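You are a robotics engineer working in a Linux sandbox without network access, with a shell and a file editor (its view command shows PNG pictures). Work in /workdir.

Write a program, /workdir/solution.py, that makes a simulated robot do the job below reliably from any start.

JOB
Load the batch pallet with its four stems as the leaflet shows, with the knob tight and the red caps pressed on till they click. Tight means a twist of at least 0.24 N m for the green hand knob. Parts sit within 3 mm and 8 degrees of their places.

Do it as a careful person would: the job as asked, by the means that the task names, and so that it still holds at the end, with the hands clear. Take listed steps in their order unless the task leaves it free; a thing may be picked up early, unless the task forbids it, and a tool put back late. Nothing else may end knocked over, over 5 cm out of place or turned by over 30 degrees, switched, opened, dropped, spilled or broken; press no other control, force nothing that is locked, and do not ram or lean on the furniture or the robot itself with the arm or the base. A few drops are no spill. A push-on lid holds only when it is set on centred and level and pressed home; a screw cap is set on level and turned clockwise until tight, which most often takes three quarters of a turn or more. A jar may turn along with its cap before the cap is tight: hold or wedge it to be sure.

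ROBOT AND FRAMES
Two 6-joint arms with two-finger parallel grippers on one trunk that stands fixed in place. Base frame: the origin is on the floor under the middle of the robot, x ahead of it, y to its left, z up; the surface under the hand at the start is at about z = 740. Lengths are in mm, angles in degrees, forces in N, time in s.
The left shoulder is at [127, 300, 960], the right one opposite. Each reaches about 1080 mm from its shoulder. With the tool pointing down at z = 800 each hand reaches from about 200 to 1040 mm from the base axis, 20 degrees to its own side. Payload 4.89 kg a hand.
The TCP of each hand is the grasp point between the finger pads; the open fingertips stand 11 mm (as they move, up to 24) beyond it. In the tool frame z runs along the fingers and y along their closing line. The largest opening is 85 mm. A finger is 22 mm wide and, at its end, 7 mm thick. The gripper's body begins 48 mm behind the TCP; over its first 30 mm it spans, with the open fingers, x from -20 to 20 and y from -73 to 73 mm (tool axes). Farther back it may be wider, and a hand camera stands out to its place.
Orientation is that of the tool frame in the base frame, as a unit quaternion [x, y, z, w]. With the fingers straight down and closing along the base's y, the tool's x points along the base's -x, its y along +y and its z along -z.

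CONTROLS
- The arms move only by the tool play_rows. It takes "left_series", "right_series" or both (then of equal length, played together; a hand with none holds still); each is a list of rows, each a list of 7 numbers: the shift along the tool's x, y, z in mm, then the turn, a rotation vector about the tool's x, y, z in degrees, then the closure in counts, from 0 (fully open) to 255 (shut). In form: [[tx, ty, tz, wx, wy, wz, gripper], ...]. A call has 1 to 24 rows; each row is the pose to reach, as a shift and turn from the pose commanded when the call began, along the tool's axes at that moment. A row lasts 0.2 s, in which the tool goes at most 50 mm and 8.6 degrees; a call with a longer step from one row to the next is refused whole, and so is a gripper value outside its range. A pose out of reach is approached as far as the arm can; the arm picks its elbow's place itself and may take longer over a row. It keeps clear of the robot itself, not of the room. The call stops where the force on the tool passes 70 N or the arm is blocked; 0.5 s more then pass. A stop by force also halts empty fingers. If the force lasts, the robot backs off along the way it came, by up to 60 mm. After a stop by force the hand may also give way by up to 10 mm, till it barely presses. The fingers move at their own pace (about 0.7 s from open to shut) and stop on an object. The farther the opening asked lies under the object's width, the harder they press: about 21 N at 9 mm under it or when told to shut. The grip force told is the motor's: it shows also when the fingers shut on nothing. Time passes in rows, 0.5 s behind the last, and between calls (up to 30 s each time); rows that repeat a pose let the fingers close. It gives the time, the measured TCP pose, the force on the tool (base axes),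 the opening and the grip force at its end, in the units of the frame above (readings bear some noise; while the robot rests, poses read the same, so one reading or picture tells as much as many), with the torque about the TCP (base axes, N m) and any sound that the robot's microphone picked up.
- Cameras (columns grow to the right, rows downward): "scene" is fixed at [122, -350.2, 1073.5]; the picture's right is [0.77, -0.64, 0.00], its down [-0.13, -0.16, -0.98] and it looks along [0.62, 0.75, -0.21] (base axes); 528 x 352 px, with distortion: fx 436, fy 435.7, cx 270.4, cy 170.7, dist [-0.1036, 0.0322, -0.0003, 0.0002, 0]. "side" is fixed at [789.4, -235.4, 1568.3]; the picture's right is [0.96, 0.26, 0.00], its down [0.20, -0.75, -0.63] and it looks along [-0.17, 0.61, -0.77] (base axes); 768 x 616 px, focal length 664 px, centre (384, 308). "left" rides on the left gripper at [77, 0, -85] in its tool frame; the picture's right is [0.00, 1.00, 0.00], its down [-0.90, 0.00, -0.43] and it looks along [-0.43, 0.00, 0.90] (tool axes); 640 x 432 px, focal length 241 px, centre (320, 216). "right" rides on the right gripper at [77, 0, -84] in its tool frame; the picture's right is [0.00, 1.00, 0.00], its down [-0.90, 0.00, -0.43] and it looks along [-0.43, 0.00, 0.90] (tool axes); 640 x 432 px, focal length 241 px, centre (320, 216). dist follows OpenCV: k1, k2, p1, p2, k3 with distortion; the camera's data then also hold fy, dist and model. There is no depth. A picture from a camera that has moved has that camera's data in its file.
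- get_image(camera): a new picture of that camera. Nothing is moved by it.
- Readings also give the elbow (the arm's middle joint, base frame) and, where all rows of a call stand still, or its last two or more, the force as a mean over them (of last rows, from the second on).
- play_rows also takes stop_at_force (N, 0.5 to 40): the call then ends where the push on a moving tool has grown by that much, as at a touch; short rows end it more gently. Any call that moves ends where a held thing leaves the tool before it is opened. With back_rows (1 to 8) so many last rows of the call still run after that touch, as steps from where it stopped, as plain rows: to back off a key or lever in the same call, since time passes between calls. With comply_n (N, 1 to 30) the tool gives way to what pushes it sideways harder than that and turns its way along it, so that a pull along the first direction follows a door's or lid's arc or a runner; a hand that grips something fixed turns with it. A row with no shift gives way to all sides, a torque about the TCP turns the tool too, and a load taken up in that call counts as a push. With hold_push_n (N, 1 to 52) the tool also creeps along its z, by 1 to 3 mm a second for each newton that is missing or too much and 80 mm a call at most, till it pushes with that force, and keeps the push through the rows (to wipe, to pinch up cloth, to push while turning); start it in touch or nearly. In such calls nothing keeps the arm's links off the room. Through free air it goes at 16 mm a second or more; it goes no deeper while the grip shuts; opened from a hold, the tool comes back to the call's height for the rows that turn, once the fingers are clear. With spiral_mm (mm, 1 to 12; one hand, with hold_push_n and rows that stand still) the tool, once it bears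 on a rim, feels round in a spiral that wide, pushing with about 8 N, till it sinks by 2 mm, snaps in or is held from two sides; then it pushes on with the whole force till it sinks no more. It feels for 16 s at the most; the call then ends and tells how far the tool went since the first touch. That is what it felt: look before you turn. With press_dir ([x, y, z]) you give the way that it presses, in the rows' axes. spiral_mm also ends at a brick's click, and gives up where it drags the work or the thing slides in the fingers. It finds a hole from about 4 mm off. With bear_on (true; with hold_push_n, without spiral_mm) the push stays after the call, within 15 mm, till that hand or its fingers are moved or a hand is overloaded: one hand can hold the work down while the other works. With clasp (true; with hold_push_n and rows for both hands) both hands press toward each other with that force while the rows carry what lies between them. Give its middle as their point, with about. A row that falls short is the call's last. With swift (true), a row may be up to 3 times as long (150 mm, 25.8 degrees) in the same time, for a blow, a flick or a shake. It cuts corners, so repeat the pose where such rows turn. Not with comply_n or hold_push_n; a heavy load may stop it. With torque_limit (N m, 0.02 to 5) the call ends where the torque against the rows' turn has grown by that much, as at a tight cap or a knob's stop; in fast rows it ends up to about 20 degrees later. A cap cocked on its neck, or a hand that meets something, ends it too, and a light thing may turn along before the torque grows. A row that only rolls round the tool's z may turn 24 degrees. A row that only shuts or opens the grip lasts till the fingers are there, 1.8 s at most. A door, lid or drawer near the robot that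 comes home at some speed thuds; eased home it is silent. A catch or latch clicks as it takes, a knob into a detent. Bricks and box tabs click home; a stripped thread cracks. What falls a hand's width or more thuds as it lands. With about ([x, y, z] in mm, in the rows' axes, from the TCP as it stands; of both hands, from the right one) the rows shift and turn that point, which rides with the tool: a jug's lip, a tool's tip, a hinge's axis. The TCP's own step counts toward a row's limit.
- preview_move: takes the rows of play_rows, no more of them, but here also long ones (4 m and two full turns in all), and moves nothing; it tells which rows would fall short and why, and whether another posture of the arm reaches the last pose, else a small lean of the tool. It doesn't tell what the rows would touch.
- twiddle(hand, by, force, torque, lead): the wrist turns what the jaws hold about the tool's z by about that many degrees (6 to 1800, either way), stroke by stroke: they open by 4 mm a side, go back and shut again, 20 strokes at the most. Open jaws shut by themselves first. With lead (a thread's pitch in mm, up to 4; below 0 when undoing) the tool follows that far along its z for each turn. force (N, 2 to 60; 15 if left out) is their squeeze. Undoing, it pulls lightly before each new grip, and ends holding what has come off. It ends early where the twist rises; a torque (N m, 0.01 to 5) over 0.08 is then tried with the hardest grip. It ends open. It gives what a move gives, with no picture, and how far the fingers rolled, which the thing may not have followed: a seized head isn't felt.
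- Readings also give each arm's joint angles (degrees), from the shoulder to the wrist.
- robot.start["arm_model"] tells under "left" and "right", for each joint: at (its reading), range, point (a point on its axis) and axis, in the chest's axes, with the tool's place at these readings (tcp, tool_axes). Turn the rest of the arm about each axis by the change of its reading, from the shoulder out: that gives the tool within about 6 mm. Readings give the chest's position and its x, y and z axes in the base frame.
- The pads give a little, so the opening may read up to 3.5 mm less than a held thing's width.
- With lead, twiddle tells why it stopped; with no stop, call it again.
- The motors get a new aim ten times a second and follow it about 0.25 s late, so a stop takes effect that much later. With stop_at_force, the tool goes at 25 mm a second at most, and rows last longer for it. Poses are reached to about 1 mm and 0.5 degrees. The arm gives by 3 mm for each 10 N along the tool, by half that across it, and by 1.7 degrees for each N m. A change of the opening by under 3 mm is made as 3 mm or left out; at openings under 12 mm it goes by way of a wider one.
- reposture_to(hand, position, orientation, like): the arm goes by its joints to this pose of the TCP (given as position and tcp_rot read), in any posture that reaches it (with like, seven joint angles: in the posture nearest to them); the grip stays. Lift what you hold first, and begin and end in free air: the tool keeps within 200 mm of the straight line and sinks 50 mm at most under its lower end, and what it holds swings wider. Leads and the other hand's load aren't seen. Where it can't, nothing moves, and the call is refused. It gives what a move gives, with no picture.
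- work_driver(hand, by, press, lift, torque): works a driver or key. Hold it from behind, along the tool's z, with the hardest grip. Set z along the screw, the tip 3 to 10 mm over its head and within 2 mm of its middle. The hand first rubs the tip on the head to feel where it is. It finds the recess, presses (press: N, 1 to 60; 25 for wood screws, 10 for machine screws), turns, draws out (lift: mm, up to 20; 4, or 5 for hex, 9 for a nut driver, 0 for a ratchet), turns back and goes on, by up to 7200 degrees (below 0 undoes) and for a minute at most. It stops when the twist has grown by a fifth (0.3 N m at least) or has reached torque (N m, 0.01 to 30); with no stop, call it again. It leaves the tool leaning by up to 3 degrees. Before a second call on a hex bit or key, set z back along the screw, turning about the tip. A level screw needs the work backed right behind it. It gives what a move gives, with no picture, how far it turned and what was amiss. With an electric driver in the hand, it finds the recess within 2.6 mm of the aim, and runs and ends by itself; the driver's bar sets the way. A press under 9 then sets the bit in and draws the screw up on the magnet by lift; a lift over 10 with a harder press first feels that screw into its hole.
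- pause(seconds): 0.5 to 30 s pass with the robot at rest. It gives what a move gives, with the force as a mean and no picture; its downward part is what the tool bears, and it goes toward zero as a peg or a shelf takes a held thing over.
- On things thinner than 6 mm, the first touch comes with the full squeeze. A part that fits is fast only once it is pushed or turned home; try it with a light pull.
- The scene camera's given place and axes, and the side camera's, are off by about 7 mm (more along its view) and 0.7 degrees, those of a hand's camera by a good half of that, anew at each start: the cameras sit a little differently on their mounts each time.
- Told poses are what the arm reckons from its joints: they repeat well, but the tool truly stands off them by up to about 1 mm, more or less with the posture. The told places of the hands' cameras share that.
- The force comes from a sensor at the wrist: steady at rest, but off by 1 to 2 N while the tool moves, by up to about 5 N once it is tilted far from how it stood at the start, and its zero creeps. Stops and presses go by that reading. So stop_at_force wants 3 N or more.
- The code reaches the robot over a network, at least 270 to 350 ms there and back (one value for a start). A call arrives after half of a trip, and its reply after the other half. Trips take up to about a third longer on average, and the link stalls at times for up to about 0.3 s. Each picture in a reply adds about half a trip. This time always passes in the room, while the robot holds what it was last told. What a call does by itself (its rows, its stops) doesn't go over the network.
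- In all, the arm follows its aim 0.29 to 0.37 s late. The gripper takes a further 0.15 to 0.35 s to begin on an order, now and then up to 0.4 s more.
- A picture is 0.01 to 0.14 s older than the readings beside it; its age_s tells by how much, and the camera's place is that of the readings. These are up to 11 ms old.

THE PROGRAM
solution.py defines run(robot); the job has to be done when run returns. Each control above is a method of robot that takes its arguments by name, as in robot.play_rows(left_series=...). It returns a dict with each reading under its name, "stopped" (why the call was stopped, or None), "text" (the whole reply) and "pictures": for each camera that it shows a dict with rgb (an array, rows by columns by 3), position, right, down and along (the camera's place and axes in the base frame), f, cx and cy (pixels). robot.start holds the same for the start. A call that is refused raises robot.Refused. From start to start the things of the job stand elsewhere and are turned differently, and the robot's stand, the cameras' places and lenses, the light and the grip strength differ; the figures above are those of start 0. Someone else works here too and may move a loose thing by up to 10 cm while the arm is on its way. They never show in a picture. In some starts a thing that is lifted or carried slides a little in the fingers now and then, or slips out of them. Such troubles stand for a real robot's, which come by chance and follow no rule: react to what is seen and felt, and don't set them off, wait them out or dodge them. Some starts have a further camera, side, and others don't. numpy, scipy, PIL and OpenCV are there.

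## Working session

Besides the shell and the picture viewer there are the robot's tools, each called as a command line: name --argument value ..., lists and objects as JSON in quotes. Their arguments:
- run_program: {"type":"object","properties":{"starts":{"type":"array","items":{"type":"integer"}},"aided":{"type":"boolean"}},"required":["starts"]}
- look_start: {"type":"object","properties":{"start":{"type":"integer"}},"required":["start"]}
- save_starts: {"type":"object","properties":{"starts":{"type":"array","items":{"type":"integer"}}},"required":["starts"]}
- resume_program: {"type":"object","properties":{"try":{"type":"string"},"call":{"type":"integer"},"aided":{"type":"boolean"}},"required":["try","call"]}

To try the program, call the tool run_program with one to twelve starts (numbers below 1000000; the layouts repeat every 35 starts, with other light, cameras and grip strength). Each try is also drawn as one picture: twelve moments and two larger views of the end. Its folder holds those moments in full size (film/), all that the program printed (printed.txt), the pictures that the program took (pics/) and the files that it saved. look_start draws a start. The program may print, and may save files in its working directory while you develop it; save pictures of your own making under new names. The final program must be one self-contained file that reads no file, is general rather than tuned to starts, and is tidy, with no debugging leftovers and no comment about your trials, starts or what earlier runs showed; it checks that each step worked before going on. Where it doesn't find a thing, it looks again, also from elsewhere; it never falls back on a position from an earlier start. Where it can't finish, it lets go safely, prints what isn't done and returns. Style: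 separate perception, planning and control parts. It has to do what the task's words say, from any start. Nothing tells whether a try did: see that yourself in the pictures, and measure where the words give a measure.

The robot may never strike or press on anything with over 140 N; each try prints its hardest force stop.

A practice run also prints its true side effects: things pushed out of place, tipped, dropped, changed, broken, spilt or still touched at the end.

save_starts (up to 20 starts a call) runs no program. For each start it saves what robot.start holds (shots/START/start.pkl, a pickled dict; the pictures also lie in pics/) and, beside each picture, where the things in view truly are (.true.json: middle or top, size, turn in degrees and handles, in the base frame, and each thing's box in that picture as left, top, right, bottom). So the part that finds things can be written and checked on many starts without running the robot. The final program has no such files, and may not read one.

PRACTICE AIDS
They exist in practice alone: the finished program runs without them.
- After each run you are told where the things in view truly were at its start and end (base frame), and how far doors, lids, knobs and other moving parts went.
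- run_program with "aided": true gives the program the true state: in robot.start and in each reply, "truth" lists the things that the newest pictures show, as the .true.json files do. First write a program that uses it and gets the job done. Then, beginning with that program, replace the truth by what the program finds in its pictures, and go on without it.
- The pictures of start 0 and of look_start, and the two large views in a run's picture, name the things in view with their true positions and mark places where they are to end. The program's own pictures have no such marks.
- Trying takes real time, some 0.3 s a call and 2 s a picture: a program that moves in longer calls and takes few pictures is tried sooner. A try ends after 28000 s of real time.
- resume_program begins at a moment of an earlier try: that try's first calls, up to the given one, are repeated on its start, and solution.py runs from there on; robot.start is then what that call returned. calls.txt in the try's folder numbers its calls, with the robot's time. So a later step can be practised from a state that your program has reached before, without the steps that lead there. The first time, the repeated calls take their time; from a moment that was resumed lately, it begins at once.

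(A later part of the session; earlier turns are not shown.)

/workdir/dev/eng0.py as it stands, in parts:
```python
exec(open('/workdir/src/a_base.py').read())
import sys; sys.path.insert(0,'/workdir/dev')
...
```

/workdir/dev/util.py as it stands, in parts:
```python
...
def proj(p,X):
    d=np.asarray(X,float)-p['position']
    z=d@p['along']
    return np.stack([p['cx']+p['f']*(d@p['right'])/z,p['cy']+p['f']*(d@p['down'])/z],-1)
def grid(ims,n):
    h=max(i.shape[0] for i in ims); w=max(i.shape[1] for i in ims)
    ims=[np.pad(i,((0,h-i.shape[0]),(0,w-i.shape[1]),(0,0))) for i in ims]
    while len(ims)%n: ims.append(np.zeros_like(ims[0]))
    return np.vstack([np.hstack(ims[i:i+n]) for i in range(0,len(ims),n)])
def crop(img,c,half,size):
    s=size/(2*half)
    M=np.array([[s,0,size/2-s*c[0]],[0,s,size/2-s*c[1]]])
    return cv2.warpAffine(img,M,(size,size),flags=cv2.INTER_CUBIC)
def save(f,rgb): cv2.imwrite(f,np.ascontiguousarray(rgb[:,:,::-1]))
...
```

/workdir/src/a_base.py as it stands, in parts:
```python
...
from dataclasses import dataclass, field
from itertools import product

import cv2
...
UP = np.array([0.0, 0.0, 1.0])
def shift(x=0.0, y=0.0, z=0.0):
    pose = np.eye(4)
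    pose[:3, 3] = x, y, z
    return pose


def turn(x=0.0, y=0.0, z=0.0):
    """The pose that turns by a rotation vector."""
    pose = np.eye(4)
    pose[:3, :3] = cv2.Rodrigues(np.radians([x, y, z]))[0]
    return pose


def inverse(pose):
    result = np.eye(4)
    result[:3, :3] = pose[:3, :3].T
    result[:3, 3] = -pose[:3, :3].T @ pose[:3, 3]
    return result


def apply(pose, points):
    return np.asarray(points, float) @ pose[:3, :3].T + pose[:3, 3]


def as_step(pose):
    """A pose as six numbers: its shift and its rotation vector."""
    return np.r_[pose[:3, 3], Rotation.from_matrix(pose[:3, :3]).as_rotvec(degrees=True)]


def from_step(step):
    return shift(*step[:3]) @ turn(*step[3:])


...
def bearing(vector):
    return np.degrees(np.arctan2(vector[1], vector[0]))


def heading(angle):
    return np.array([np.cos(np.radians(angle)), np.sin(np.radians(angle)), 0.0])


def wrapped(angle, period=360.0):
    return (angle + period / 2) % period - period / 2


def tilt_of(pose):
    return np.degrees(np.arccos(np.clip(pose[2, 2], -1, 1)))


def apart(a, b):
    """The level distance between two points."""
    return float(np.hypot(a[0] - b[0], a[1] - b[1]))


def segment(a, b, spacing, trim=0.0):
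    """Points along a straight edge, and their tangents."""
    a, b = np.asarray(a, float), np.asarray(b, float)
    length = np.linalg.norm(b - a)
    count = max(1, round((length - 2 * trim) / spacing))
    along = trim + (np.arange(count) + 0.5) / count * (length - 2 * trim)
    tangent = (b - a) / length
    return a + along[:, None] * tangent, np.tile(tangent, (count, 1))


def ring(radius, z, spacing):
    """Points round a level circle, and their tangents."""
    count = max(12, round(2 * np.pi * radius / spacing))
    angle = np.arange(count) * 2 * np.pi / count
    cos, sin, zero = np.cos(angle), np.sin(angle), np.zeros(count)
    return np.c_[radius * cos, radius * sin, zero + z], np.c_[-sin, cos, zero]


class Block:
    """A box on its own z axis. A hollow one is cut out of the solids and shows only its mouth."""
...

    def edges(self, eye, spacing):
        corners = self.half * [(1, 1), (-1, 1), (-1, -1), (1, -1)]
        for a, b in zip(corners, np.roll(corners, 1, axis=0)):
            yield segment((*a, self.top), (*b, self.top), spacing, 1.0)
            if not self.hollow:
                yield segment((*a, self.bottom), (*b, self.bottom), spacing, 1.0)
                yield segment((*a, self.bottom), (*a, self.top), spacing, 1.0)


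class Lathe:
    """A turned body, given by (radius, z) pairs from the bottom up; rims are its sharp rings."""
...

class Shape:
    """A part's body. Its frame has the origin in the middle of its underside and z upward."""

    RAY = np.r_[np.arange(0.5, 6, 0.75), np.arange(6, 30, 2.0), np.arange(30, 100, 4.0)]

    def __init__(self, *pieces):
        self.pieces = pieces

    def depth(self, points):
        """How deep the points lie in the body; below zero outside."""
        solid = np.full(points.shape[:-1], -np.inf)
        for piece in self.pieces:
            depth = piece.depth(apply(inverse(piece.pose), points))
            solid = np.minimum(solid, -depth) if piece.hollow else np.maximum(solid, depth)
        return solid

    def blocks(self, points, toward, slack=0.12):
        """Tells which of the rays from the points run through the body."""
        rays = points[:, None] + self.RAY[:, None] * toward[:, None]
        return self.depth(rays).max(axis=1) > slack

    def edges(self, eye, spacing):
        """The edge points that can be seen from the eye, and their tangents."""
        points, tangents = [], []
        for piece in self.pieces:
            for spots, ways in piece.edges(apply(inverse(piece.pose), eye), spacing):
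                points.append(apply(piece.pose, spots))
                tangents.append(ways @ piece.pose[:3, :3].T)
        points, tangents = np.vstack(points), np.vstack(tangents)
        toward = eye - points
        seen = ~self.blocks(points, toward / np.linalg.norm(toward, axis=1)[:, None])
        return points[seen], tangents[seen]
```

```bash
cd /workdir; python3 - <<'E'
s=open('src/a_base.py').read()
i=s.index('class Shape:')
s=s[:i]+'''class Shape:
    """A body made of pieces. A part's frame has its origin under its middle and z upward."""

    RAY = np.r_[np.arange(0.5, 6, 0.75), np.arange(6, 30, 2.0), np.arange(30, 450, 4.0)]

    def __init__(self, *pieces):
        self.pieces = pieces
        self.skin = np.vstack([apply(piece.pose, points) for piece in pieces if not piece.hollow
                               for points in piece.skin(4.0)])
        self.middle = (self.skin.min(axis=0) + self.skin.max(axis=0)) / 2
        self.radius = np.linalg.norm(self.skin - self.middle, axis=1).max() + 2

    def depth(self, points):
        """How deep the points lie in the body; below zero outside."""
        solid = np.full(points.shape[:-1], -np.inf)
        for piece in self.pieces:
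            depth = piece.depth(apply(inverse(piece.pose), points))
            solid = np.minimum(solid, -depth) if piece.hollow else np.maximum(solid, depth)
        return solid

    def hides(self, points, eye, slack=0.12):
        """Tells which of the points the body hides from the eye."""
        length = np.linalg.norm(eye - points, axis=1)
        toward = (eye - points) / length[:, None]
        closest = np.einsum("ij,ij->i", self.middle - points, toward)
        miss = np.sum((self.middle - points) ** 2, axis=1) - closest ** 2
        near = (miss[:, None] + (self.RAY - closest[:, None]) ** 2 < self.radius ** 2)
        ray, step = np.nonzero(near & (self.RAY < length[:, None]))
        hidden = np.zeros(len(points), bool)
        hidden[ray[self.depth(points[ray] + self.RAY[step, None] * toward[ray]) > slack]] = True
        return hidden

    def edges(self, eye, spacing):
        """The edge points that can be seen from the eye, and their tangents."""
        points, tangents = [], []
        for piece in self.pieces:
            for spots, ways in piece.edges(apply(inverse(piece.pose), eye), spacing):
                points.append(apply(piece.pose, spots))
                tangents.append(ways @ piece.pose[:3, :3].T)
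        points, tangents = np.vstack(points), np.vstack(tangents)
        seen = ~self.hides(points, eye)
        return points[seen], tangents[seen]


def fingertip(gap):
    """How far the fingertips stand beyond the TCP at this opening."""
    return np.sqrt(57.5 ** 2 - (gap / 2 - 5.5) ** 2) - 33.0


def link(a, b, width, thickness):
    """A bar of the finger linkage between two (y, z) joints."""
    length = np.hypot(b[0] - a[0], b[1] - a[1])
    pose = shift(0, *a) @ turn(x=-np.degrees(np.arctan2(b[0] - a[0], b[1] - a[1])))
    return Block(width, thickness, -thickness / 2, length + thickness / 2, pose)


@lru_cache(maxsize=None)
def hand_shape(gap):
    """The fingers, their linkage and the gripper's body in the tool frame."""
    half, tip = gap / 2, fingertip(gap)
    elbow = np.array([55.2, -63.5]) + gap / 85 * np.array([6.9, -23.8])
    pieces = [Lathe([(42, -145), (42, -84), (30, -66)]), Block(40, 60, -84, -60)]
    for side in (1, -1):
        mirror = np.array([side, 1])
        knuckle = mirror * (half + 25.7, tip - 51)
        pieces += [Block(22, 7.5, tip - 38, tip, shift(y=side * (half + 3.75))),
                   link(mirror * (half + 8, tip - 30), knuckle, 27, 11),
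                   link(mirror * (13.2, -77.5), mirror * (half + 7.7, tip - 44.5), 39, 12),
                   link(knuckle, mirror * elbow, 27, 12),
                   link(mirror * elbow, mirror * (30.6, -83.5), 27, 12)]
    return Shape(*pieces)


CAMERA_MOUNT = shift(77, 0, -85) @ turn(y=-25.5) @ turn(z=90)
CAMERA_BODY = Shape(Block(44, 44, -40, 8, CAMERA_MOUNT), Block(100, 30, -135, -100, shift(x=10)))

PALLET_TOP, PALLET_RADIUS, POST_TOP = 22.0, 85.0, 79.0
POCKETS = [turn(z=90 * k) @ shift(55, 0, PALLET_TOP) for k in range(4)]
PEG_HOLE = turn(z=-45) @ shift(68, 0, PALLET_TOP)

SHAPES = {
    "pallet": Shape(Lathe([(PALLET_RADIUS, 0), (PALLET_RADIUS, PALLET_TOP)], rims=[1]),
                    *[Block(40.5, 24.5, -8, 0, pocket, hollow=True) for pocket in POCKETS],
                    Lathe([(4.0, -16), (4.0, 0)], pose=PEG_HOLE, hollow=True),
                    Lathe([(3.85, PALLET_TOP), (3.85, POST_TOP - 0.8)], rims=[1])),
    "nest": Shape(Block(39.7, 23.7, 0.3, 21.7), Block(30.7, 14.7, 12, 21.7, hollow=True)),
    "stem": Shape(Block(29.4, 13.3, 0.2, 12.8),
                  Lathe([(3.05, 12.8), (4, 25), (5.85, 35), (7.3, 45), (7.55, 53), (6.4, 60),
                         (4.5, 68)], rims=[]),
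                  Lathe([(6.0, 68), (5.6, 78.8), (4.8, 80)], rims=[0, 2])),
    "disc": Shape(Lathe([(43.8, 0.5), (43.8, 5.8)]), Lathe([(15, 5.8), (15, 19.8)], rims=[1]),
                  Lathe([(4.3, -1), (4.3, 19.8)], hollow=True)),
    "washer": Shape(Lathe([(11.85, 0.4), (11.85, 7.7)]),
                    Lathe([(4.5, -1), (4.5, 7.7)], hollow=True)),
    "knob": Shape(Lathe([(10, 0), (10, 6.4)], rims=[0]),
                  Lathe([(15.9, 6.4), (15.9, 18.5), (13.5, 22.2)])),
    "cap": Shape(Lathe([(8.5, 0.6), (8.5, 15.5), (7.1, 17)], rims=[0, 1])),
    "peg": Shape(Lathe([(3.7, 0.8), (3.7, 15)], rims=[0]), Lathe([(8.9, 15), (8.9, 35.3)])),
}


@dataclass(eq=False)
class Thing:
    """A part, or the pallet, and where it is."""
    kind: str
    pose: np.ndarray

    @property
    def shape(self):
        return SHAPES[self.kind]

    @property
    def middle(self):
        return apply(self.pose, self.shape.middle)

    @property
    def yaw(self):
        return bearing(self.pose[:3, 0])
'''
s=s.replace('''from itertools import product
''','''from functools import lru_cache
from itertools import product
''')
s=s.replace('''    def edges(self, eye, spacing):
        corners = self.half''','''    def skin(self, spacing):
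        corners = self.half * [(1, 1), (-1, 1), (-1, -1), (1, -1)]
        for z in spaced(self.bottom, self.top, spacing):
            for a, b in zip(corners, np.roll(corners, 1, axis=0)):
                yield spaced((*a, z), (*b, z), spacing)

    def edges(self, eye, spacing):
        corners = self.half''')
s=s.replace('''    def edges(self, eye, spacing):
        if self.hollow:
            yield ring''','''    def skin(self, spacing):
        radii, heights = self.profile.T
        for z in spaced(heights[0], heights[-1], spacing):
            yield ring(np.interp(z, heights, radii), z, spacing)[0]
        for radius in np.arange(radii[-1] - 2 * spacing, 0, -2 * spacing):
            yield ring(radius, heights[-1], 2 * spacing)[0]

    def edges(self, eye, spacing):
        if self.hollow:
            yield ring''')
s=s.replace('''def segment(a, b''','''def spaced(a, b, spacing):
    """Values or points from a to b, both included, at most so far apart."""
    return np.linspace(a, b, int(np.ceil(np.linalg.norm(np.subtract(b, a)) / spacing)) + 1)


def segment(a, b''')
s=s.replace("count = max(12, round(2 * np.pi * radius / spacing))","count = 4 * max(3, round(np.pi / 2 * radius / spacing))")
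open('src/a_base.py','w').write(s)
E
cat > src/b_see.py <<'E'


# =================================================================================================
# Perception: fitting the shapes to the edges in the hand camera's pictures
# =================================================================================================

CLEAR_EDGE = 0.08  # contrast per pixel, relative to the brightness around, of a trusted edge
ON_TABLE = (5.0, 5.0, 0.0, 0.0, 0.0, 20.0)  # how far a fit may shift and turn a resting part


class Mount:
    """Where the camera sits in the tool frame; all views share one, which calibration refines."""

    def __init__(self):
        self.pose = CAMERA_MOUNT.copy()


class View:
    """One picture of the hand camera, with the pose of the tool when it was taken."""

    def __init__(self, picture, mount, gap):
        told = shift(*picture["position"])
        axes = np.column_stack([picture["right"], picture["down"], picture["along"]])
        told[:3, :3] = Rotation.from_matrix(axes).as_matrix()
        self.tool, self.mount = told @ inverse(CAMERA_MOUNT), mount
        self.hand = hand_shape(round(gap))
        self.focal, self.centre = picture["f"], np.array([picture["cx"], picture["cy"]]) - 0.5
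        self.rgb = np.asarray(picture["rgb"], np.float32)
        if "dist" in picture:
            matrix = np.array([[self.focal, 0, self.centre[0]], [0, picture["fy"], self.centre[1]],
                               [0, 0, 1]])
            square = matrix.copy()
            square[1, 1] = self.focal
            self.rgb = cv2.undistort(self.rgb, matrix, np.asarray(picture["dist"]), None, square)
        red, green, blue = np.moveaxis(cv2.GaussianBlur(self.rgb, (0, 0), 0.6), -1, 0)
        self.opponent = np.dstack([(red + green + blue) / 3, 1.3 * (red - green),
                                   1.3 * (blue - (red + green) / 2)])

    @property
    def camera(self):
        return self.tool @ self.mount.pose

    @property
    def eye(self):
        return self.camera[:3, 3]

    def project(self, points, mount_step=np.eye(4)):
        local = apply(inverse(self.camera @ mount_step), points)
        return self.centre + self.focal * local[..., :2] / np.maximum(local[..., 2:], 1e-3)

    def cast(self, pixels, z):
        """The points at height z that these pixels show."""
        flat = (np.asarray(pixels, float) - self.centre) / self.focal
        rays = flat @ self.camera[:3, :2].T + self.camera[:3, 2]
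        return self.eye + rays * (z - self.eye[2]) / np.minimum(rays[..., 2:], -1e-3)

    def framed(self, pixels, margin=4):
        size = np.array(self.rgb.shape[1::-1])
        return np.all((pixels > margin) & (pixels < size - 1 - margin), axis=-1)

    def shows(self, points, others=()):
        """Tells which points lie in the picture with neither the hand nor the others in front."""
        seen = self.framed(self.project(points))
        covers = [(self.hand, self.tool)] + [(thing.shape, thing.pose) for thing in others]
        for shape, pose in covers:
            back = inverse(pose)
            seen[seen] = ~shape.hides(apply(back, points[seen]), apply(back, self.eye), -0.8)
        return seen

    def outline(self, thing, others=(), spacing=2.5):
        """The visible edge points of a thing, their pixels and the edges' normals there."""
        scale = np.linalg.norm(thing.middle - self.eye) / self.focal
        points, tangents = thing.shape.edges(apply(inverse(thing.pose), self.eye), spacing * scale)
        points, tangents = apply(thing.pose, points), tangents @ thing.pose[:3, :3].T
        seen = self.shows(points, [other for other in others if other is not thing])
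        points, pixels = points[seen], self.project(points[seen])
        along = self.project(points + 0.1 * tangents[seen]) - pixels
        along /= np.maximum(np.linalg.norm(along, axis=1), 1e-9)[:, None]
        return points, pixels, along[:, ::-1] * (-1, 1)

    def contrast(self, pixels, normals, offsets):
        """The contrast across the edges, at evenly spaced offsets (pixels) along their normals."""
        step = offsets[1] - offsets[0]
        half = max(1, round(0.5 / step))
        stations = offsets[0] + step * np.arange(-half, len(offsets) + half)
        line = pixels[:, None] + stations[:, None] * normals[:, None]
        sideways = 0.8 * normals[:, None, ::-1] * (-1, 1)
        profile = sum(cv2.remap(self.opponent, (line + k * sideways).astype(np.float32), None,
                                cv2.INTER_CUBIC, borderMode=cv2.BORDER_REPLICATE)
                      for k in (-1, 0, 1)) / 3
        change = np.linalg.norm(profile[:, 2 * half:] - profile[:, :-2 * half], axis=-1)
        return change / (2 * half * step) / (profile[..., 0].mean(axis=1, keepdims=True) + 30)

    def nearest_edges(self, pixels, normals, reach):
        """For each pixel the way along its normal to the likeliest edge, and that edge's weight."""
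        offsets = np.arange(-reach - 0.5, reach + 0.6, 0.25)
        contrast = self.contrast(pixels, normals, offsets)
        before, here, after = contrast[:, :-2], contrast[:, 1:-1], contrast[:, 2:]
        merit = ((here >= before) & (here > after)) * here
        merit *= np.exp(-1.5 * (offsets[1:-1] / reach) ** 2)
        best = np.arange(len(pixels)), merit.argmax(axis=1)
        bend = np.minimum(before[best] - 2 * here[best] + after[best], -1e-9)
        offset = offsets[1:-1][best[1]] + 0.125 * np.clip((before[best] - after[best]) / bend, -2, 2)
        return offset, np.minimum(here[best] / CLEAR_EDGE, 1) ** 2 * (merit[best] > 0)


def fit(thing, views, others=(), spread=ON_TABLE, axes=np.eye(4), reaches=(5, 3, 2, 1.5),
        mount_spread=(0.0,) * 6):
    """Moves the thing onto the edges in the views and returns the share of its edges found there.

    spread tells how far it may shift and turn along the axes of the pose given as axes. With a
    mount_spread the camera's mount is fitted too.
    """
    spread = np.r_[spread, mount_spread]
    free = np.flatnonzero(spread)
    nudges = 1e-2 * np.eye(12)[free]
    pivot = shift(*(thing.middle - axes[:3, 3])) @ axes
    mount, first_pose, first_mount = views[0].mount, thing.pose, views[0].mount.pose
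    total, support = np.zeros(12), 0.0
    for reach in reaches:
        slopes, offsets, weights = [], [], []
        for view in views:
            points, pixels, normals = view.outline(thing, others)
            if len(points) < 8:
                continue
            offset, weight = view.nearest_edges(pixels, normals, reach)
            moved = [view.project(apply(pivot @ from_step(nudge[:6]) @ inverse(pivot), points),
                                  from_step(nudge[6:])) for nudge in nudges]
            slopes.append(np.sum((np.array(moved) - pixels) * normals, axis=-1).T / 1e-2)
            offsets.append(offset)
            weights.append(weight)
        if not slopes:
            return 0.0
        slopes, offsets, weights = map(np.concatenate, (slopes, offsets, weights))
        step, prior = np.zeros(len(free)), 1 / spread[free] ** 2
        for softness in (reach, reach / 2, reach / 3, reach / 4, reach / 4):
            trust = weights / (1 + ((offsets - slopes @ step) / softness) ** 2)
            step = np.linalg.solve(slopes.T @ (slopes * trust[:, None]) + np.diag(prior),
                                   slopes.T @ (trust * offsets) - prior * total[free])
        total[free] += step
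        thing.pose = pivot @ from_step(total[:6]) @ inverse(pivot) @ first_pose
        mount.pose = first_mount @ from_step(total[6:])
        support = float(np.mean(weights * (abs(offsets - slopes @ step) < 0.9)))
    return support
E
cat > src/c_plan.py <<'E'


# =================================================================================================
# Planning: the arm's linkage, clearances, grasps and paths
# =================================================================================================

FINGERS_DOWN = turn(y=180)


def tool_pose(position, yaw=0.0, lean=(0.0, 0.0)):
    """The tool pointing down, turned by yaw (0: camera toward the robot), then leant."""
    return shift(*position) @ turn(*lean) @ turn(z=yaw) @ FINGERS_DOWN


def yaw_and_lean(pose):
    """The yaw and the lean from which tool_pose builds this pose."""
    axis = np.cross(-UP, pose[:3, 2])
    lean = axis[:2] / max(np.linalg.norm(axis), 1e-9) * tilt_of(pose @ FINGERS_DOWN)
    return bearing((turn(*-lean) @ pose @ FINGERS_DOWN)[:3, 0]), lean


@dataclass
class Posture:
    swing: float  # the bearing of the arm's plane
    roll: float  # the last joint's angle
    slack: float  # how much farther the arm could stretch
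    limbs: list  # (from, to, radius) of each limb


class Linkage:
    """The arm's kinematics with the elbow up, from the model that the robot tells."""

    def __init__(self, start, side):
        model = start["arm_model"][side]
        points, axes = np.array(model["point"]) + start["chest position"], np.array(model["axis"])
        self.base = np.r_[points[0, :2], points[1, 2]]
        wrist = points[5] + axes[5] * ((points[6] - points[5]) @ axes[5])
        self.upper, self.fore = (np.linalg.norm(np.cross(points[b] - points[a], axes[1]))
                                 for a, b in ((1, 3), (3, 4)))
        self.shoulder_aside, self.elbow_aside, self.wrist_aside = (
            (point - self.base) @ axes[1] for point in (points[1], points[3], wrist))
        self.wrist_link = np.linalg.norm(wrist - points[5])
        self.tool_length = np.linalg.norm(np.add(model["tcp"], start["chest position"]) - wrist)

    def wrist(self, pose):
        return apply(pose, (0, 0, -self.tool_length))

    def solve(self, pose):
        """The posture that reaches the pose, or None."""
        wrist = self.wrist(pose)
        distance = apart(wrist, self.base)
        if distance < abs(self.wrist_aside) + 20:
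            return None
        swing = bearing(wrist - self.base) - np.degrees(np.arcsin(self.wrist_aside / distance))
        ahead, left = heading(swing), heading(swing + 90)
        bend_axis = np.cross(pose[:3, 2], left)
        if np.linalg.norm(bend_axis) < 0.35:
            return None
        bend_axis /= np.linalg.norm(bend_axis)
        knuckle = wrist - self.wrist_link * bend_axis
        out, up = (knuckle - self.base) @ ahead, knuckle[2] - self.base[2]
        span = np.hypot(out, up)
        if not 130 < span < self.upper + self.fore:
            return None
        rise = np.arctan2(up, out) + np.arccos(
            (self.upper ** 2 + span ** 2 - self.fore ** 2) / (2 * self.upper * span))
        elbow = self.base + self.upper * (np.cos(rise) * ahead + np.sin(rise) * UP)
        forearm_end = knuckle + (self.elbow_aside - self.wrist_aside) * left
        limbs = [(self.base + self.shoulder_aside * left, elbow + self.shoulder_aside * left, 60),
                 (elbow + self.elbow_aside * left, forearm_end, 40),
                 (forearm_end + 15 * left, knuckle, 45), (knuckle, wrist, 45),
                 (wrist, apply(pose, (0, 0, -140)), 45)]
        roll = np.degrees(np.arctan2(bend_axis @ pose[:3, 1], -bend_axis @ pose[:3, 0]))
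        return Posture(swing, -roll, self.upper + self.fore - span, limbs)

    def path(self, start, goal, stride=40.0):
        """Poses from start to goal: the wrist goes straight and its last joint stays in range."""
        ends = []
        for pose in (start, goal):
            yaw, lean = yaw_and_lean(pose)
            posture = self.solve(pose)
            if posture:
                yaw = posture.swing + posture.roll + wrapped(yaw - posture.swing - posture.roll)
            ends.append(np.r_[self.wrist(pose)[:2], pose[2, 3], yaw, lean])
        change = ends[1] - ends[0]
        turning = np.linalg.norm(change[4:])
        count = max(np.linalg.norm(goal[:3, 3] - start[:3, 3]) / stride + turning / 60,
                    (abs(change[3]) + turning) / 8.0, 0.5)
        poses = []
        for x, y, z, yaw, *lean in np.linspace(*ends, int(np.ceil(count)) + 1)[1:]:
            pose = tool_pose((0, 0, z), yaw, lean)
            poses.append(shift(*((x, y) - self.wrist(pose)[:2])) @ pose)
        return poses
E
cat > src/d_control.py <<'E'


# =================================================================================================
# Control: the hand's moves
# =================================================================================================

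class Trouble(Exception):
    """A step did not work out."""


class Hand:
    """One hand. It keeps track of the commanded pose, since rows are relative to that."""

    def __init__(self, robot, side):
        self.robot, self.side = robot, side
        self.linkage, self.mount = Linkage(robot.start, side), Mount()
        self.reply, self.bias, self.closure, self.looks = robot.start, np.zeros(3), 0.0, 0
        self.aim = self.pose

    @property
    def pose(self):
        """The tool's measured pose."""
        pose = shift(*(self.reply[self.side + "_position"] + self.bias))
        pose[:3, :3] = Rotation.from_quat(self.reply[self.side + "_tcp_rot"]).as_matrix()
        return pose

    @property
    def gap(self):
        return self.reply[self.side + "_finger_gap"]

    @property
    def force(self):
        return np.array(self.reply[self.side + "_ft_force"])

    def note(self, reply, aim=None):
        """Takes in a reply; where the tool isn't at the aim, its measured pose becomes the aim."""
        self.reply = reply
        miss = None if aim is None else as_step(inverse(aim) @ self.pose)
        if miss is None or np.linalg.norm(miss[:3]) > 1.6 or np.linalg.norm(miss[3:]) > 0.7:
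            aim, self.looks = self.pose, 0
        self.aim = aim
        return reply

    def play(self, poses, **options):
        """Plays rows through the poses, in several calls if need be, and returns the last reply."""
        for first in range(0, len(poses), 24):
            batch = poses[first:first + 24]
            rows = [[*as_step(inverse(self.aim) @ pose).tolist(), self.closure] for pose in batch]
            reply = self.robot.play_rows(**{self.side + "_series": rows}, **options)
            guided = reply["stopped"] or "hold_push_n" in options
            self.note(reply, None if guided else batch[-1])
            if reply["stopped"]:
                break
        return self.reply

    def move(self, *goals, stride=40.0, **options):
        poses = [self.aim]
        for goal in goals:
            poses += self.linkage.path(poses[-1], goal, stride)
        return self.play(poses[1:], **options)

    def open_to(self, gap):
        self.closure = float(np.clip(round(255 * (1 - gap / 85)), 0, 255))
        return self.play([self.aim])

    def look(self):
        picture = self.robot.get_image(camera=self.side)["pictures"][self.side]
        view = View(picture, self.mount, self.gap)
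        self.bias += 0.5 * (view.tool[:3, 3] - self.pose[:3, 3])
        miss = as_step(inverse(self.aim) @ view.tool)
        self.looks += 1
        self.aim = self.aim @ from_step(miss * max(1 / self.looks, 0.3))
        return view
E
cat > dev/harness.py <<'E'


# ---- development harness (not part of the final program) ----
import pickle as _pk, traceback as _tb, time as _time
class _Rec:
    def __init__(s, robot, replay=None):
        s._r = robot; s.log = []; s.Refused = robot.Refused; s.start = robot.start; s._replay = list(replay or [])
        if replay: s.start = s._replay.pop(0)[2]
        s.log.append(('start', {}, s.start))
    def __getattr__(s, name):
        def call(**kw):
            if s._replay:
                n, k, r = s._replay.pop(0)
                assert n == name, ('replay differs', len(s.log), n, name)
            else:
                try: r = getattr(s._r, name)(**kw)
                except s.Refused as e: r = ('refused', str(e))
            s.log.append((name, kw, r))
            if isinstance(r, tuple): raise s.Refused(r[1])
            return r
        return call
_out = open('log.txt', 'w') if not globals().get('OFFLINE') else None
def dbg(*a):
    print(f'[{len(REC.log)-1}]' if REC else '', *[np.round(x, 2) if isinstance(x, (np.ndarray, float)) else x for x in a], file=_out, flush=True)
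REC = None
_run = run
def run(robot):
    global REC
    replay = None
    if RESUME: replay = _pk.load(open(f'/workdir/runs/{RESUME[0]}/rec.pkl', 'rb'))[:RESUME[1] + 1]
    REC = _Rec(robot, replay)
    t0 = _time.process_time()
    try: _run(REC)
    except Exception: dbg(_tb.format_exc()); print(_tb.format_exc()[-600:])
    finally:
        dbg('cpu', _time.process_time() - t0)
        _pk.dump(REC.log, open('rec.pkl', 'wb'))
E
cat > build.sh <<'E'
#!/bin/bash
# usage: build.sh job.py [resume_try resume_call]
cd /workdir
cat src/a_base.py src/b_see.py src/b2_find.py src/c_plan.py src/d_control.py $1 > solution.py
if [ -n "$2" ]; then echo "RESUME=('$2',$3)" >> solution.py; else echo "RESUME=None" >> solution.py; fi
cat dev/harness.py >> solution.py
python3 -m py_compile solution.py
E
chmod +x build.sh; touch src/b2_find.py
cat > dev/lib.py <<'E'
import sys; sys.path.insert(0,'/workdir/dev')
from util import *
for _f in ('a_base','b_see','b2_find','c_plan','d_control'): exec(compile(open(f'/workdir/src/{_f}.py').read(),f'/workdir/src/{_f}.py','exec'))
def dbg(*a): print(*[np.round(x, 2) if isinstance(x, (np.ndarray, float)) else x for x in a])
import glob
def rec(name):
    return pickle.load(open(sorted(glob.glob(f'/workdir/runs/{name}*/rec.pkl'))[-1],'rb'))
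def views_of(log,mount):
    out=[];gap=85
    for i,(n,k,r) in enumerate(log):
        if isinstance(r,tuple): continue
        gap=r.get('left_finger_gap',gap)
        if n=='get_image' and k['camera']=='left':
            v=View(r['pictures']['left'],mount,gap); v.call=i; out.append(v)
    return out
def draw(v,things,others=(),size=400,full=False,pad=1.2):
    uv=np.vstack([v.outline(t,others)[1] for t in things]) if things else np.zeros((0,2))
    img=v.rgb.clip(0,255).astype(np.uint8)
    if full or not len(uv):
        im=img.copy()
        for q in uv: im[int(round(q[1])),int(round(q[0]))]=(0,255,255)
        return im
    c=(uv.max(0)+uv.min(0))/2; half=(uv.max(0)-uv.min(0)).max()/2*pad+3
    im=crop(img,c,half,size).copy()
    for q in (uv-c)*size/2/half+size/2: cv2.circle(im,(int(q[0]*16),int(q[1]*16)),14,(0,255,255),-1,cv2.LINE_AA,4)
    return im
E
python3 - <<'E'
exec(open('/workdir/dev/lib.py').read())
d=pickle.load(open('shots/0/start.pkl','rb')); L=Linkage(d,'left'); print(vars(L))
print(CAMERA_MOUNT.round(3))
S=pickle.load(open('runs/004_start0/shots.pkl','rb'))
for s in [S[i] for i in (0,2,6,8,12,16)]:
    v=View(s['pic'],Mount(),85); p=L.solve(v.tool); print(round(p.swing,1),round(p.roll,1),round(p.slack),p.limbs[1][0].round(),s['read']['left_joint angles'],s['read']['left_elbow'],yaw_and_lean(v.tool))
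print(vars(Linkage(d,'right')))
E
cat > dev/j_post.py <<'E'

def run(robot):
    R=Hand(robot,'right'); L=Hand(robot,'left')
    R.move(tool_pose((430,-400,1100)))
    for p,yaw,lean in (((350,330,1060),45,(15,15)),((450,370,1060),45,(15,15)),((560,400,1060),60,(15,25))):
        g=tool_pose(p,yaw,lean); r=L.move(g); dbg(r['stopped'],L.linkage.solve(g).swing,r['left_joint angles'],L.pose[:3,3],[l for l in r['text'].split('\n') if 'lean' in l]); L.look()
    L.move(tool_pose((560,350,1000)))
    for g in (85,60,40,24,12,0,6,30):
        r=L.open_to(g); dbg(g,L.closure,L.gap,r['clock'],r['left_gripper_force']); 
        if g in (85,40,12): L.look()
E
./build.sh dev/j_post.py
```

```text
{'base': array([ 59.8, 420. , 959.9]), 'upper': np.float64(424.96333858041277), 'fore': np.float64(391.9933299094923), 'shoulder_aside': np.float64(-138.0173), 'elbow_aside': np.float64(-7.016869999999993), 'wrist_aside': np.float64(-133.96718), 'wrist_link': np.float64(99.99087762252887), 'tool_length': np.float64(241.97002886651964)}
[[  0.     -0.903  -0.431  77.   ]
 [  1.      0.      0.      0.   ]
 [  0.     -0.431   0.903 -85.   ]
 [  0.      0.      0.      1.   ]]
11.9 -11.9 199 [ 315.  467. 1297.] [-11.8, 37.6, 0.0, 81.8, 119.3, 90.0, -11.8] [315.0, 466.0, 1297.0] (np.float64(-0.00023844987046301293), array([0.02426846, 0.02655532]))
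12.9 107.2 212 [ 305.  469. 1304.] [-12.8, 36.0, 0.0, 84.6, 120.8, 89.8, 107.3] [304.9, 469.1, 1304.0] (np.float64(120.10432013940833), array([-0.16691614, -0.26490882]))
11.5 -131.3 211 [ 307.  463. 1303.] [-11.5, 36.1, 0.0, 84.3, 120.2, 90.0, -131.4] [307.1, 463.0, 1303.1] (np.float64(-119.80772061492388), array([-0.00152456,  0.19100686]))
15.9 -13.4 376 [ 291.  479. 1312.] [-15.9, 34.2, 0.0, 115.0, 183.0, 80.8, -13.3] [291.1, 478.9, 1312.0] (np.float64(-0.2100421110404851), array([ -0.10638908, -34.89921037]))
29.9 -27.8 256 [ 320.  562. 1265.] [-29.9, 44.2, 0.0, 93.4, 159.3, 77.7, -27.7] [320.0, 562.0, 1265.0] (np.float64(-0.19553159270912313), array([ -0.36018577, -24.70474834]))
36.4 -33.7 352 [ 271.  567. 1298.] [-36.3, 37.2, 0.0, 110.9, 168.6, 75.8, -33.7] [270.9, 566.9, 1297.9] (np.float64(0.09285672340447135), array([  0.23116651, -24.78224546]))
{'base': array([  59.8, -420. ,  959.9]), 'upper': np.float64(424.97251588995533), 'fore': np.float64(392.00125389332914), 'shoulder_aside': np.float64(138.00688000000002), 'elbow_aside': np.float64(7.006040000000001), 'wrist_aside': np.float64(133.95912), 'wrist_link': np.float64(100.0772858277413), 'tool_length': np.float64(242.06080928585422)}
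```

run_program --starts '[4,0,10,32,20,12]'

```text
start 4: the program ran to its end; ended at 29 s after 19 calls; force stops 0; side effects: none; picture: runs/006_start4/film.png
truly, at the start (base frame, mm): round batch pallet middle [823.0, 373.0, 780.0], turned -73.0 degrees; blue stem nest middle [753.0, 594.0, 751.0], turned -135.0 degrees; blasted stem middle [593.0, 153.0, 780.0], turned -110.0 degrees; blue stem nest middle [663.0, 432.0, 751.0], turned 84.0 degrees; blasted stem middle [685.0, 311.0, 780.0], turned -15.0 degrees; blue stem nest middle [689.0, 727.0, 751.0], turned -155.0 degrees; blasted stem middle [1001.0, 26.0, 780.0], turned 137.0 degrees; blue stem nest middle [691.0, 643.0, 751.0], turned -57.0 degrees; blasted stem middle [760.0, 192.0, 780.0], turned -59.0 degrees; black clamp disc middle [873.0, 570.0, 750.0], turned -29.0 degrees; thick brass washer middle [913.0, 691.0, 744.0], turned 86.0 degrees; yellow batch peg middle [906.0, 50.0, 758.0], turned 78.0 degrees; red masking cap middle [699.0, 164.0, 748.0], turned -7.0 degrees; red masking cap middle [793.0, -16.0, 748.0], turned -89.0 degrees; red masking cap middle [705.0, 45.0, 748.0], turned 166.0 degrees; red masking cap middle [627.0, 207.0, 748.0], turned 154.0 degrees
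truly, at the end (base frame, mm): round batch pallet middle [823.0, 373.0, 780.0], turned -73.0 degrees; blue stem nest middle [753.0, 594.0, 751.0], turned -135.0 degrees; blasted stem middle [593.0, 153.0, 780.0], turned -110.0 degrees; blue stem nest middle [663.0, 432.0, 751.0], turned 84.0 degrees; blasted stem middle [685.0, 311.0, 780.0], turned -15.0 degrees; blue stem nest middle [689.0, 727.0, 751.0], turned -155.0 degrees; blasted stem middle [1001.0, 26.0, 780.0], turned 137.0 degrees; blue stem nest middle [691.0, 643.0, 751.0], turned -57.0 degrees; blasted stem middle [760.0, 192.0, 780.0], turned -59.0 degrees; black clamp disc middle [873.0, 570.0, 750.0], turned -29.0 degrees; thick brass washer middle [913.0, 691.0, 744.0], turned 86.0 degrees; yellow batch peg middle [906.0, 50.0, 758.0], turned 78.0 degrees; red masking cap middle [699.0, 164.0, 748.0], turned -7.0 degrees; red masking cap middle [793.0, -16.0, 748.0], turned -89.0 degrees; red masking cap middle [705.0, 45.0, 748.0], turned 166.0 degrees; red masking cap middle [627.0, 207.0, 748.0], turned 154.0 degrees

start 0: the program ran to its end; ended at 30 s after 19 calls; force stops 0; side effects: none; picture: runs/006_start0/film.png
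truly, at the start (base frame, mm): round batch pallet middle [765.0, 433.0, 780.0], turned -21.0 degrees; blue stem nest middle [510.0, 389.0, 751.0], turned -147.0 degrees; blasted stem middle [669.0, 37.0, 780.0], turned 41.0 degrees; blue stem nest middle [691.0, 643.0, 751.0], turned 128.0 degrees; blasted stem middle [687.0, 187.0, 780.0], turned 54.0 degrees; blue stem nest middle [572.0, 659.0, 751.0], turned 91.0 degrees; blasted stem middle [901.0, 78.0, 780.0], turned -55.0 degrees; blue stem nest middle [789.0, 761.0, 751.0], turned -170.0 degrees; blasted stem middle [612.0, 10.0, 780.0], turned -103.0 degrees; black clamp disc middle [812.0, 628.0, 750.0], turned -101.0 degrees; thick brass washer middle [598.0, 463.0, 744.0], turned -37.0 degrees; yellow batch peg middle [605.0, 247.0, 758.0], turned 11.0 degrees; red masking cap middle [585.0, 292.0, 748.0], turned 102.0 degrees; red masking cap middle [523.0, 463.0, 748.0], turned 35.0 degrees; red masking cap middle [885.0, 273.0, 748.0], turned 66.0 degrees; red masking cap middle [911.0, 123.0, 748.0], turned -18.0 degrees
truly, at the end (base frame, mm): round batch pallet middle [765.0, 433.0, 780.0], turned -21.0 degrees; blue stem nest middle [510.0, 389.0, 751.0], turned -147.0 degrees; blasted stem middle [669.0, 37.0, 780.0], turned 41.0 degrees; blue stem nest middle [691.0, 643.0, 751.0], turned 128.0 degrees; blasted stem middle [687.0, 187.0, 780.0], turned 54.0 degrees; blue stem nest middle [572.0, 659.0, 751.0], turned 91.0 degrees; blasted stem middle [901.0, 78.0, 780.0], turned -55.0 degrees; blue stem nest middle [789.0, 761.0, 751.0], turned -170.0 degrees; blasted stem middle [612.0, 10.0, 780.0], turned -103.0 degrees; black clamp disc middle [812.0, 628.0, 750.0], turned -101.0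 degrees; thick brass washer middle [598.0, 463.0, 744.0], turned -37.0 degrees; yellow batch peg middle [605.0, 247.0, 758.0], turned 11.0 degrees; red masking cap middle [585.0, 292.0, 748.0], turned 102.0 degrees; red masking cap middle [523.0, 463.0, 748.0], turned 35.0 degrees; red masking cap middle [885.0, 273.0, 748.0], turned 66.0 degrees; red masking cap middle [911.0, 123.0, 748.0], turned -18.0 degrees

start 10: the program ran to its end; ended at 28 s after 19 calls; force stops 0; side effects: none; picture: runs/006_start10/film.png
truly, at the start (base frame, mm): round batch pallet middle [603.0, 494.0, 780.0], turned 2.0 degrees; blue stem nest middle [455.0, 725.0, 751.0], turned -2.0 degrees; blasted stem middle [450.0, 92.0, 780.0], turned 142.0 degrees; blue stem nest middle [544.0, 632.0, 751.0], turned 32.0 degrees; blasted stem middle [472.0, 425.0, 780.0], turned 160.0 degrees; blue stem nest middle [421.0, 470.0, 751.0], turned -75.0 degrees; blasted stem middle [527.0, 123.0, 780.0], turned -33.0 degrees; blue stem nest middle [620.0, 904.0, 751.0], turned 32.0 degrees; blasted stem middle [678.0, 190.0, 780.0], turned 56.0 degrees; black clamp disc middle [717.0, 859.0, 750.0], turned 162.0 degrees; thick brass washer middle [554.0, 774.0, 744.0], turned 60.0 degrees; yellow batch peg middle [435.0, 325.0, 758.0], turned 149.0 degrees; red masking cap middle [740.0, 326.0, 748.0], turned -45.0 degrees; red masking cap middle [562.0, 324.0, 748.0], turned -108.0 degrees; red masking cap middle [355.0, 300.0, 748.0], turned -7.0 degrees; red masking cap middle [467.0, 203.0, 748.0], turned -136.0 degrees
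truly, at the end (base frame, mm): round batch pallet middle [603.0, 494.0, 780.0], turned 2.0 degrees; blue stem nest middle [455.0, 725.0, 751.0], turned -2.0 degrees; blasted stem middle [450.0, 92.0, 780.0], turned 142.0 degrees; blue stem nest middle [544.0, 632.0, 751.0], turned 32.0 degrees; blasted stem middle [472.0, 425.0, 780.0], turned 160.0 degrees; blue stem nest middle [421.0, 470.0, 751.0], turned -75.0 degrees; blasted stem middle [527.0, 123.0, 780.0], turned -33.0 degrees; blue stem nest middle [620.0, 904.0, 751.0], turned 32.0 degrees; blasted stem middle [678.0, 190.0, 780.0], turned 56.0 degrees; black clamp disc middle [717.0, 859.0, 750.0], turned 162.0 degrees; thick brass washer middle [554.0, 774.0, 744.0], turned 60.0 degrees; yellow batch peg middle [435.0, 325.0, 758.0], turned 149.0 degrees; red masking cap middle [740.0, 326.0, 748.0], turned -45.0 degrees; red masking cap middle [562.0, 324.0, 748.0], turned -108.0 degrees; red masking cap middle [355.0, 300.0, 748.0], turned -7.0 degrees; red masking cap middle [467.0, 203.0, 748.0], turned -136.0 degrees

start 32: the program ran to its end; ended at 29 s after 19 calls; force stops 0; side effects: none; picture: runs/006_start32/film.png
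truly, at the start (base frame, mm): round batch pallet middle [645.0, 373.0, 780.0], turned -154.0 degrees; blue stem nest middle [935.0, 768.0, 751.0], turned -146.0 degrees; blasted stem middle [789.0, 160.0, 780.0], turned -67.0 degrees; blue stem nest middle [864.0, 410.0, 751.0], turned -105.0 degrees; blasted stem middle [800.0, 269.0, 780.0], turned -171.0 degrees; blue stem nest middle [836.0, 696.0, 751.0], turned 25.0 degrees; blasted stem middle [723.0, 218.0, 780.0], turned -13.0 degrees; blue stem nest middle [735.0, 533.0, 751.0], turned -77.0 degrees; blasted stem middle [695.0, 145.0, 780.0], turned -5.0 degrees; black clamp disc middle [895.0, 595.0, 750.0], turned -89.0 degrees; thick brass washer middle [616.0, 574.0, 744.0], turned -179.0 degrees; yellow batch peg middle [802.0, 45.0, 758.0], turned 146.0 degrees; red masking cap middle [967.0, 64.0, 748.0], turned -130.0 degrees; red masking cap middle [812.0, -33.0, 748.0], turned -2.0 degrees; red masking cap middle [822.0, 215.0, 748.0], turned 73.0 degrees; red masking cap middle [711.0, 36.0, 748.0], turned 20.0 degrees
truly, at the end (base frame, mm): round batch pallet middle [645.0, 373.0, 780.0], turned -154.0 degrees; blue stem nest middle [935.0, 768.0, 751.0], turned -146.0 degrees; blasted stem middle [789.0, 160.0, 780.0], turned -67.0 degrees; blue stem nest middle [864.0, 410.0, 751.0], turned -105.0 degrees; blasted stem middle [800.0, 269.0, 780.0], turned -171.0 degrees; blue stem nest middle [836.0, 696.0, 751.0], turned 25.0 degrees; blasted stem middle [723.0, 218.0, 780.0], turned -13.0 degrees; blue stem nest middle [735.0, 533.0, 751.0], turned -77.0 degrees; blasted stem middle [695.0, 145.0, 780.0], turned -5.0 degrees; black clamp disc middle [895.0, 595.0, 750.0], turned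 -89.0 degrees; thick brass washer middle [616.0, 574.0, 744.0], turned -179.0 degrees; yellow batch peg middle [802.0, 45.0, 758.0], turned 146.0 degrees; red masking cap middle [967.0, 64.0, 748.0], turned -130.0 degrees; red masking cap middle [812.0, -33.0, 748.0], turned -2.0 degrees; red masking cap middle [822.0, 215.0, 748.0], turned 73.0 degrees; red masking cap middle [711.0, 36.0, 748.0], turned 20.0 degrees

start 20: the program ran to its end; ended at 29 s after 19 calls; force stops 0; side effects: none; picture: runs/006_start20/film.png
truly, at the start (base frame, mm): round batch pallet middle [642.0, 411.0, 780.0], turned -88.0 degrees; blue stem nest middle [690.0, 769.0, 751.0], turned 90.0 degrees; blasted stem middle [785.0, 90.0, 780.0], turned -121.0 degrees; blue stem nest middle [519.0, 603.0, 751.0], turned 11.0 degrees; blasted stem middle [512.0, 252.0, 780.0], turned 101.0 degrees; blue stem nest middle [408.0, 372.0, 751.0], turned 177.0 degrees; blasted stem middle [534.0, 128.0, 780.0], turned 143.0 degrees; blue stem nest middle [550.0, 732.0, 751.0], turned 77.0 degrees; blasted stem middle [726.0, 107.0, 780.0], turned -151.0 degrees; black clamp disc middle [635.0, 614.0, 750.0], turned 144.0 degrees; thick brass washer middle [735.0, 651.0, 744.0], turned 107.0 degrees; yellow batch peg middle [364.0, 109.0, 758.0], turned 113.0 degrees; red masking cap middle [538.0, 296.0, 748.0], turned 35.0 degrees; red masking cap middle [398.0, 213.0, 748.0], turned -178.0 degrees; red masking cap middle [465.0, 291.0, 748.0], turned 154.0 degrees; red masking cap middle [416.0, 274.0, 748.0], turned -34.0 degrees
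truly, at the end (base frame, mm): round batch pallet middle [642.0, 411.0, 780.0], turned -88.0 degrees; blue stem nest middle [690.0, 769.0, 751.0], turned 90.0 degrees; blasted stem middle [785.0, 90.0, 780.0], turned -121.0 degrees; blue stem nest middle [519.0, 603.0, 751.0], turned 11.0 degrees; blasted stem middle [512.0, 252.0, 780.0], turned 101.0 degrees; blue stem nest middle [408.0, 372.0, 751.0], turned 177.0 degrees; blasted stem middle [534.0, 128.0, 780.0], turned 143.0 degrees; blue stem nest middle [550.0, 732.0, 751.0], turned 77.0 degrees; blasted stem middle [726.0, 107.0, 780.0], turned -151.0 degrees; black clamp disc middle [635.0, 614.0, 750.0], turned 144.0 degrees; thick brass washer middle [735.0, 651.0, 744.0], turned 107.0 degrees; yellow batch peg middle [364.0, 109.0, 758.0], turned 113.0 degrees; red masking cap middle [538.0, 296.0, 748.0], turned 35.0 degrees; red masking cap middle [398.0, 213.0, 748.0], turned -178.0 degrees; red masking cap middle [465.0, 291.0, 748.0], turned 154.0 degrees; red masking cap middle [416.0, 274.0, 748.0], turned -34.0 degrees

start 12: the program ran to its end; ended at 28 s after 19 calls; force stops 0; side effects: none; picture: runs/006_start12/film.png
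truly, at the start (base frame, mm): round batch pallet middle [713.0, 411.0, 780.0], turned -89.0 degrees; blue stem nest middle [584.0, 336.0, 751.0], turned -83.0 degrees; blasted stem middle [588.0, 78.0, 780.0], turned -25.0 degrees; blue stem nest middle [748.0, 692.0, 751.0], turned 100.0 degrees; blasted stem middle [490.0, 180.0, 780.0], turned 26.0 degrees; blue stem nest middle [445.0, 525.0, 751.0], turned 126.0 degrees; blasted stem middle [492.0, 380.0, 780.0], turned 37.0 degrees; blue stem nest middle [821.0, 716.0, 751.0], turned 113.0 degrees; blasted stem middle [906.0, 158.0, 780.0], turned -164.0 degrees; black clamp disc middle [767.0, 580.0, 750.0], turned -78.0 degrees; thick brass washer middle [625.0, 735.0, 744.0], turned -38.0 degrees; yellow batch peg middle [672.0, 142.0, 758.0], turned -86.0 degrees; red masking cap middle [621.0, 569.0, 748.0], turned 160.0 degrees; red masking cap middle [630.0, 172.0, 748.0], turned -35.0 degrees; red masking cap middle [772.0, 98.0, 748.0], turned -33.0 degrees; red masking cap middle [675.0, 218.0, 748.0], turned -60.0 degrees
truly, at the end (base frame, mm): round batch pallet middle [713.0, 411.0, 780.0], turned -89.0 degrees; blue stem nest middle [584.0, 336.0, 751.0], turned -83.0 degrees; blasted stem middle [588.0, 78.0, 780.0], turned -25.0 degrees; blue stem nest middle [748.0, 692.0, 751.0], turned 100.0 degrees; blasted stem middle [490.0, 180.0, 780.0], turned 26.0 degrees; blue stem nest middle [445.0, 525.0, 751.0], turned 126.0 degrees; blasted stem middle [492.0, 380.0, 780.0], turned 37.0 degrees; blue stem nest middle [821.0, 716.0, 751.0], turned 113.0 degrees; blasted stem middle [906.0, 158.0, 780.0], turned -164.0 degrees; black clamp disc middle [767.0, 580.0, 750.0], turned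 -78.0 degrees; thick brass washer middle [625.0, 735.0, 744.0], turned -38.0 degrees; yellow batch peg middle [672.0, 142.0, 758.0], turned -86.0 degrees; red masking cap middle [621.0, 569.0, 748.0], turned 160.0 degrees; red masking cap middle [630.0, 172.0, 748.0], turned -35.0 degrees; red masking cap middle [772.0, 98.0, 748.0], turned -33.0 degrees; red masking cap middle [675.0, 218.0, 748.0], turned -60.0 degrees
```

```bash
cd /workdir; ls runs; cat runs/*_start4/log.txt; python3 - <<'E'
exec(open('/workdir/dev/lib.py').read())
ims=[]
for s in (4,10,20):
    V=views_of(rec(f'*_start{s}'),Mount()); ims+=[cv2.resize(draw(v,[]),None,fx=.75,fy=.75,interpolation=cv2.INTER_AREA) for v in V[:3]]
V=views_of(rec(f'*_start0'),Mount())
for v in V[3:]:
    im=draw(v,[])
    for q in v.project(apply(v.tool,v.hand.skin)):
        if v.framed(q): im[int(q[1]),int(q[0])]=(0,255,255)
    ims.append(im[108:,80:560])
save('dev/a.png',grid(ims,3))
E
```

```text
003_start0
004_start0
005_start0
006_start0
006_start10
006_start12
006_start20
006_start32
006_start4
[2] None -2.88 [3.0, -17.3, 0.0, 115.0, 81.8, 104.0, 50.0] [ 349.8  329.5 1060.3] []
[4] None 2.82 [-2.8, -4.7, 0.0, 105.4, 86.0, 105.5, 44.2] [ 450.82  370.13 1059.74] []
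[6] None 5.13 [-5.1, 15.6, 0.0, 82.8, 73.9, 106.7, 58.3] [ 560.48  399.82 1059.74] []
[9] 85 0.0 85.2 15.2 0.0
[11] 60 75.0 60.4 17.6 0.1
[12] 40 135.0 40.4 19.3 0.1
[14] 24 183.0 24.4 21.4 0.0
[15] 12 219.0 12.4 23.0 0.1
[17] 0 255.0 0.0 25.2 14.1
[18] 6 237.0 6.0 26.8 0.1
[19] 30 165.0 30.0 28.4 0.1
[19] cpu 0.21
```

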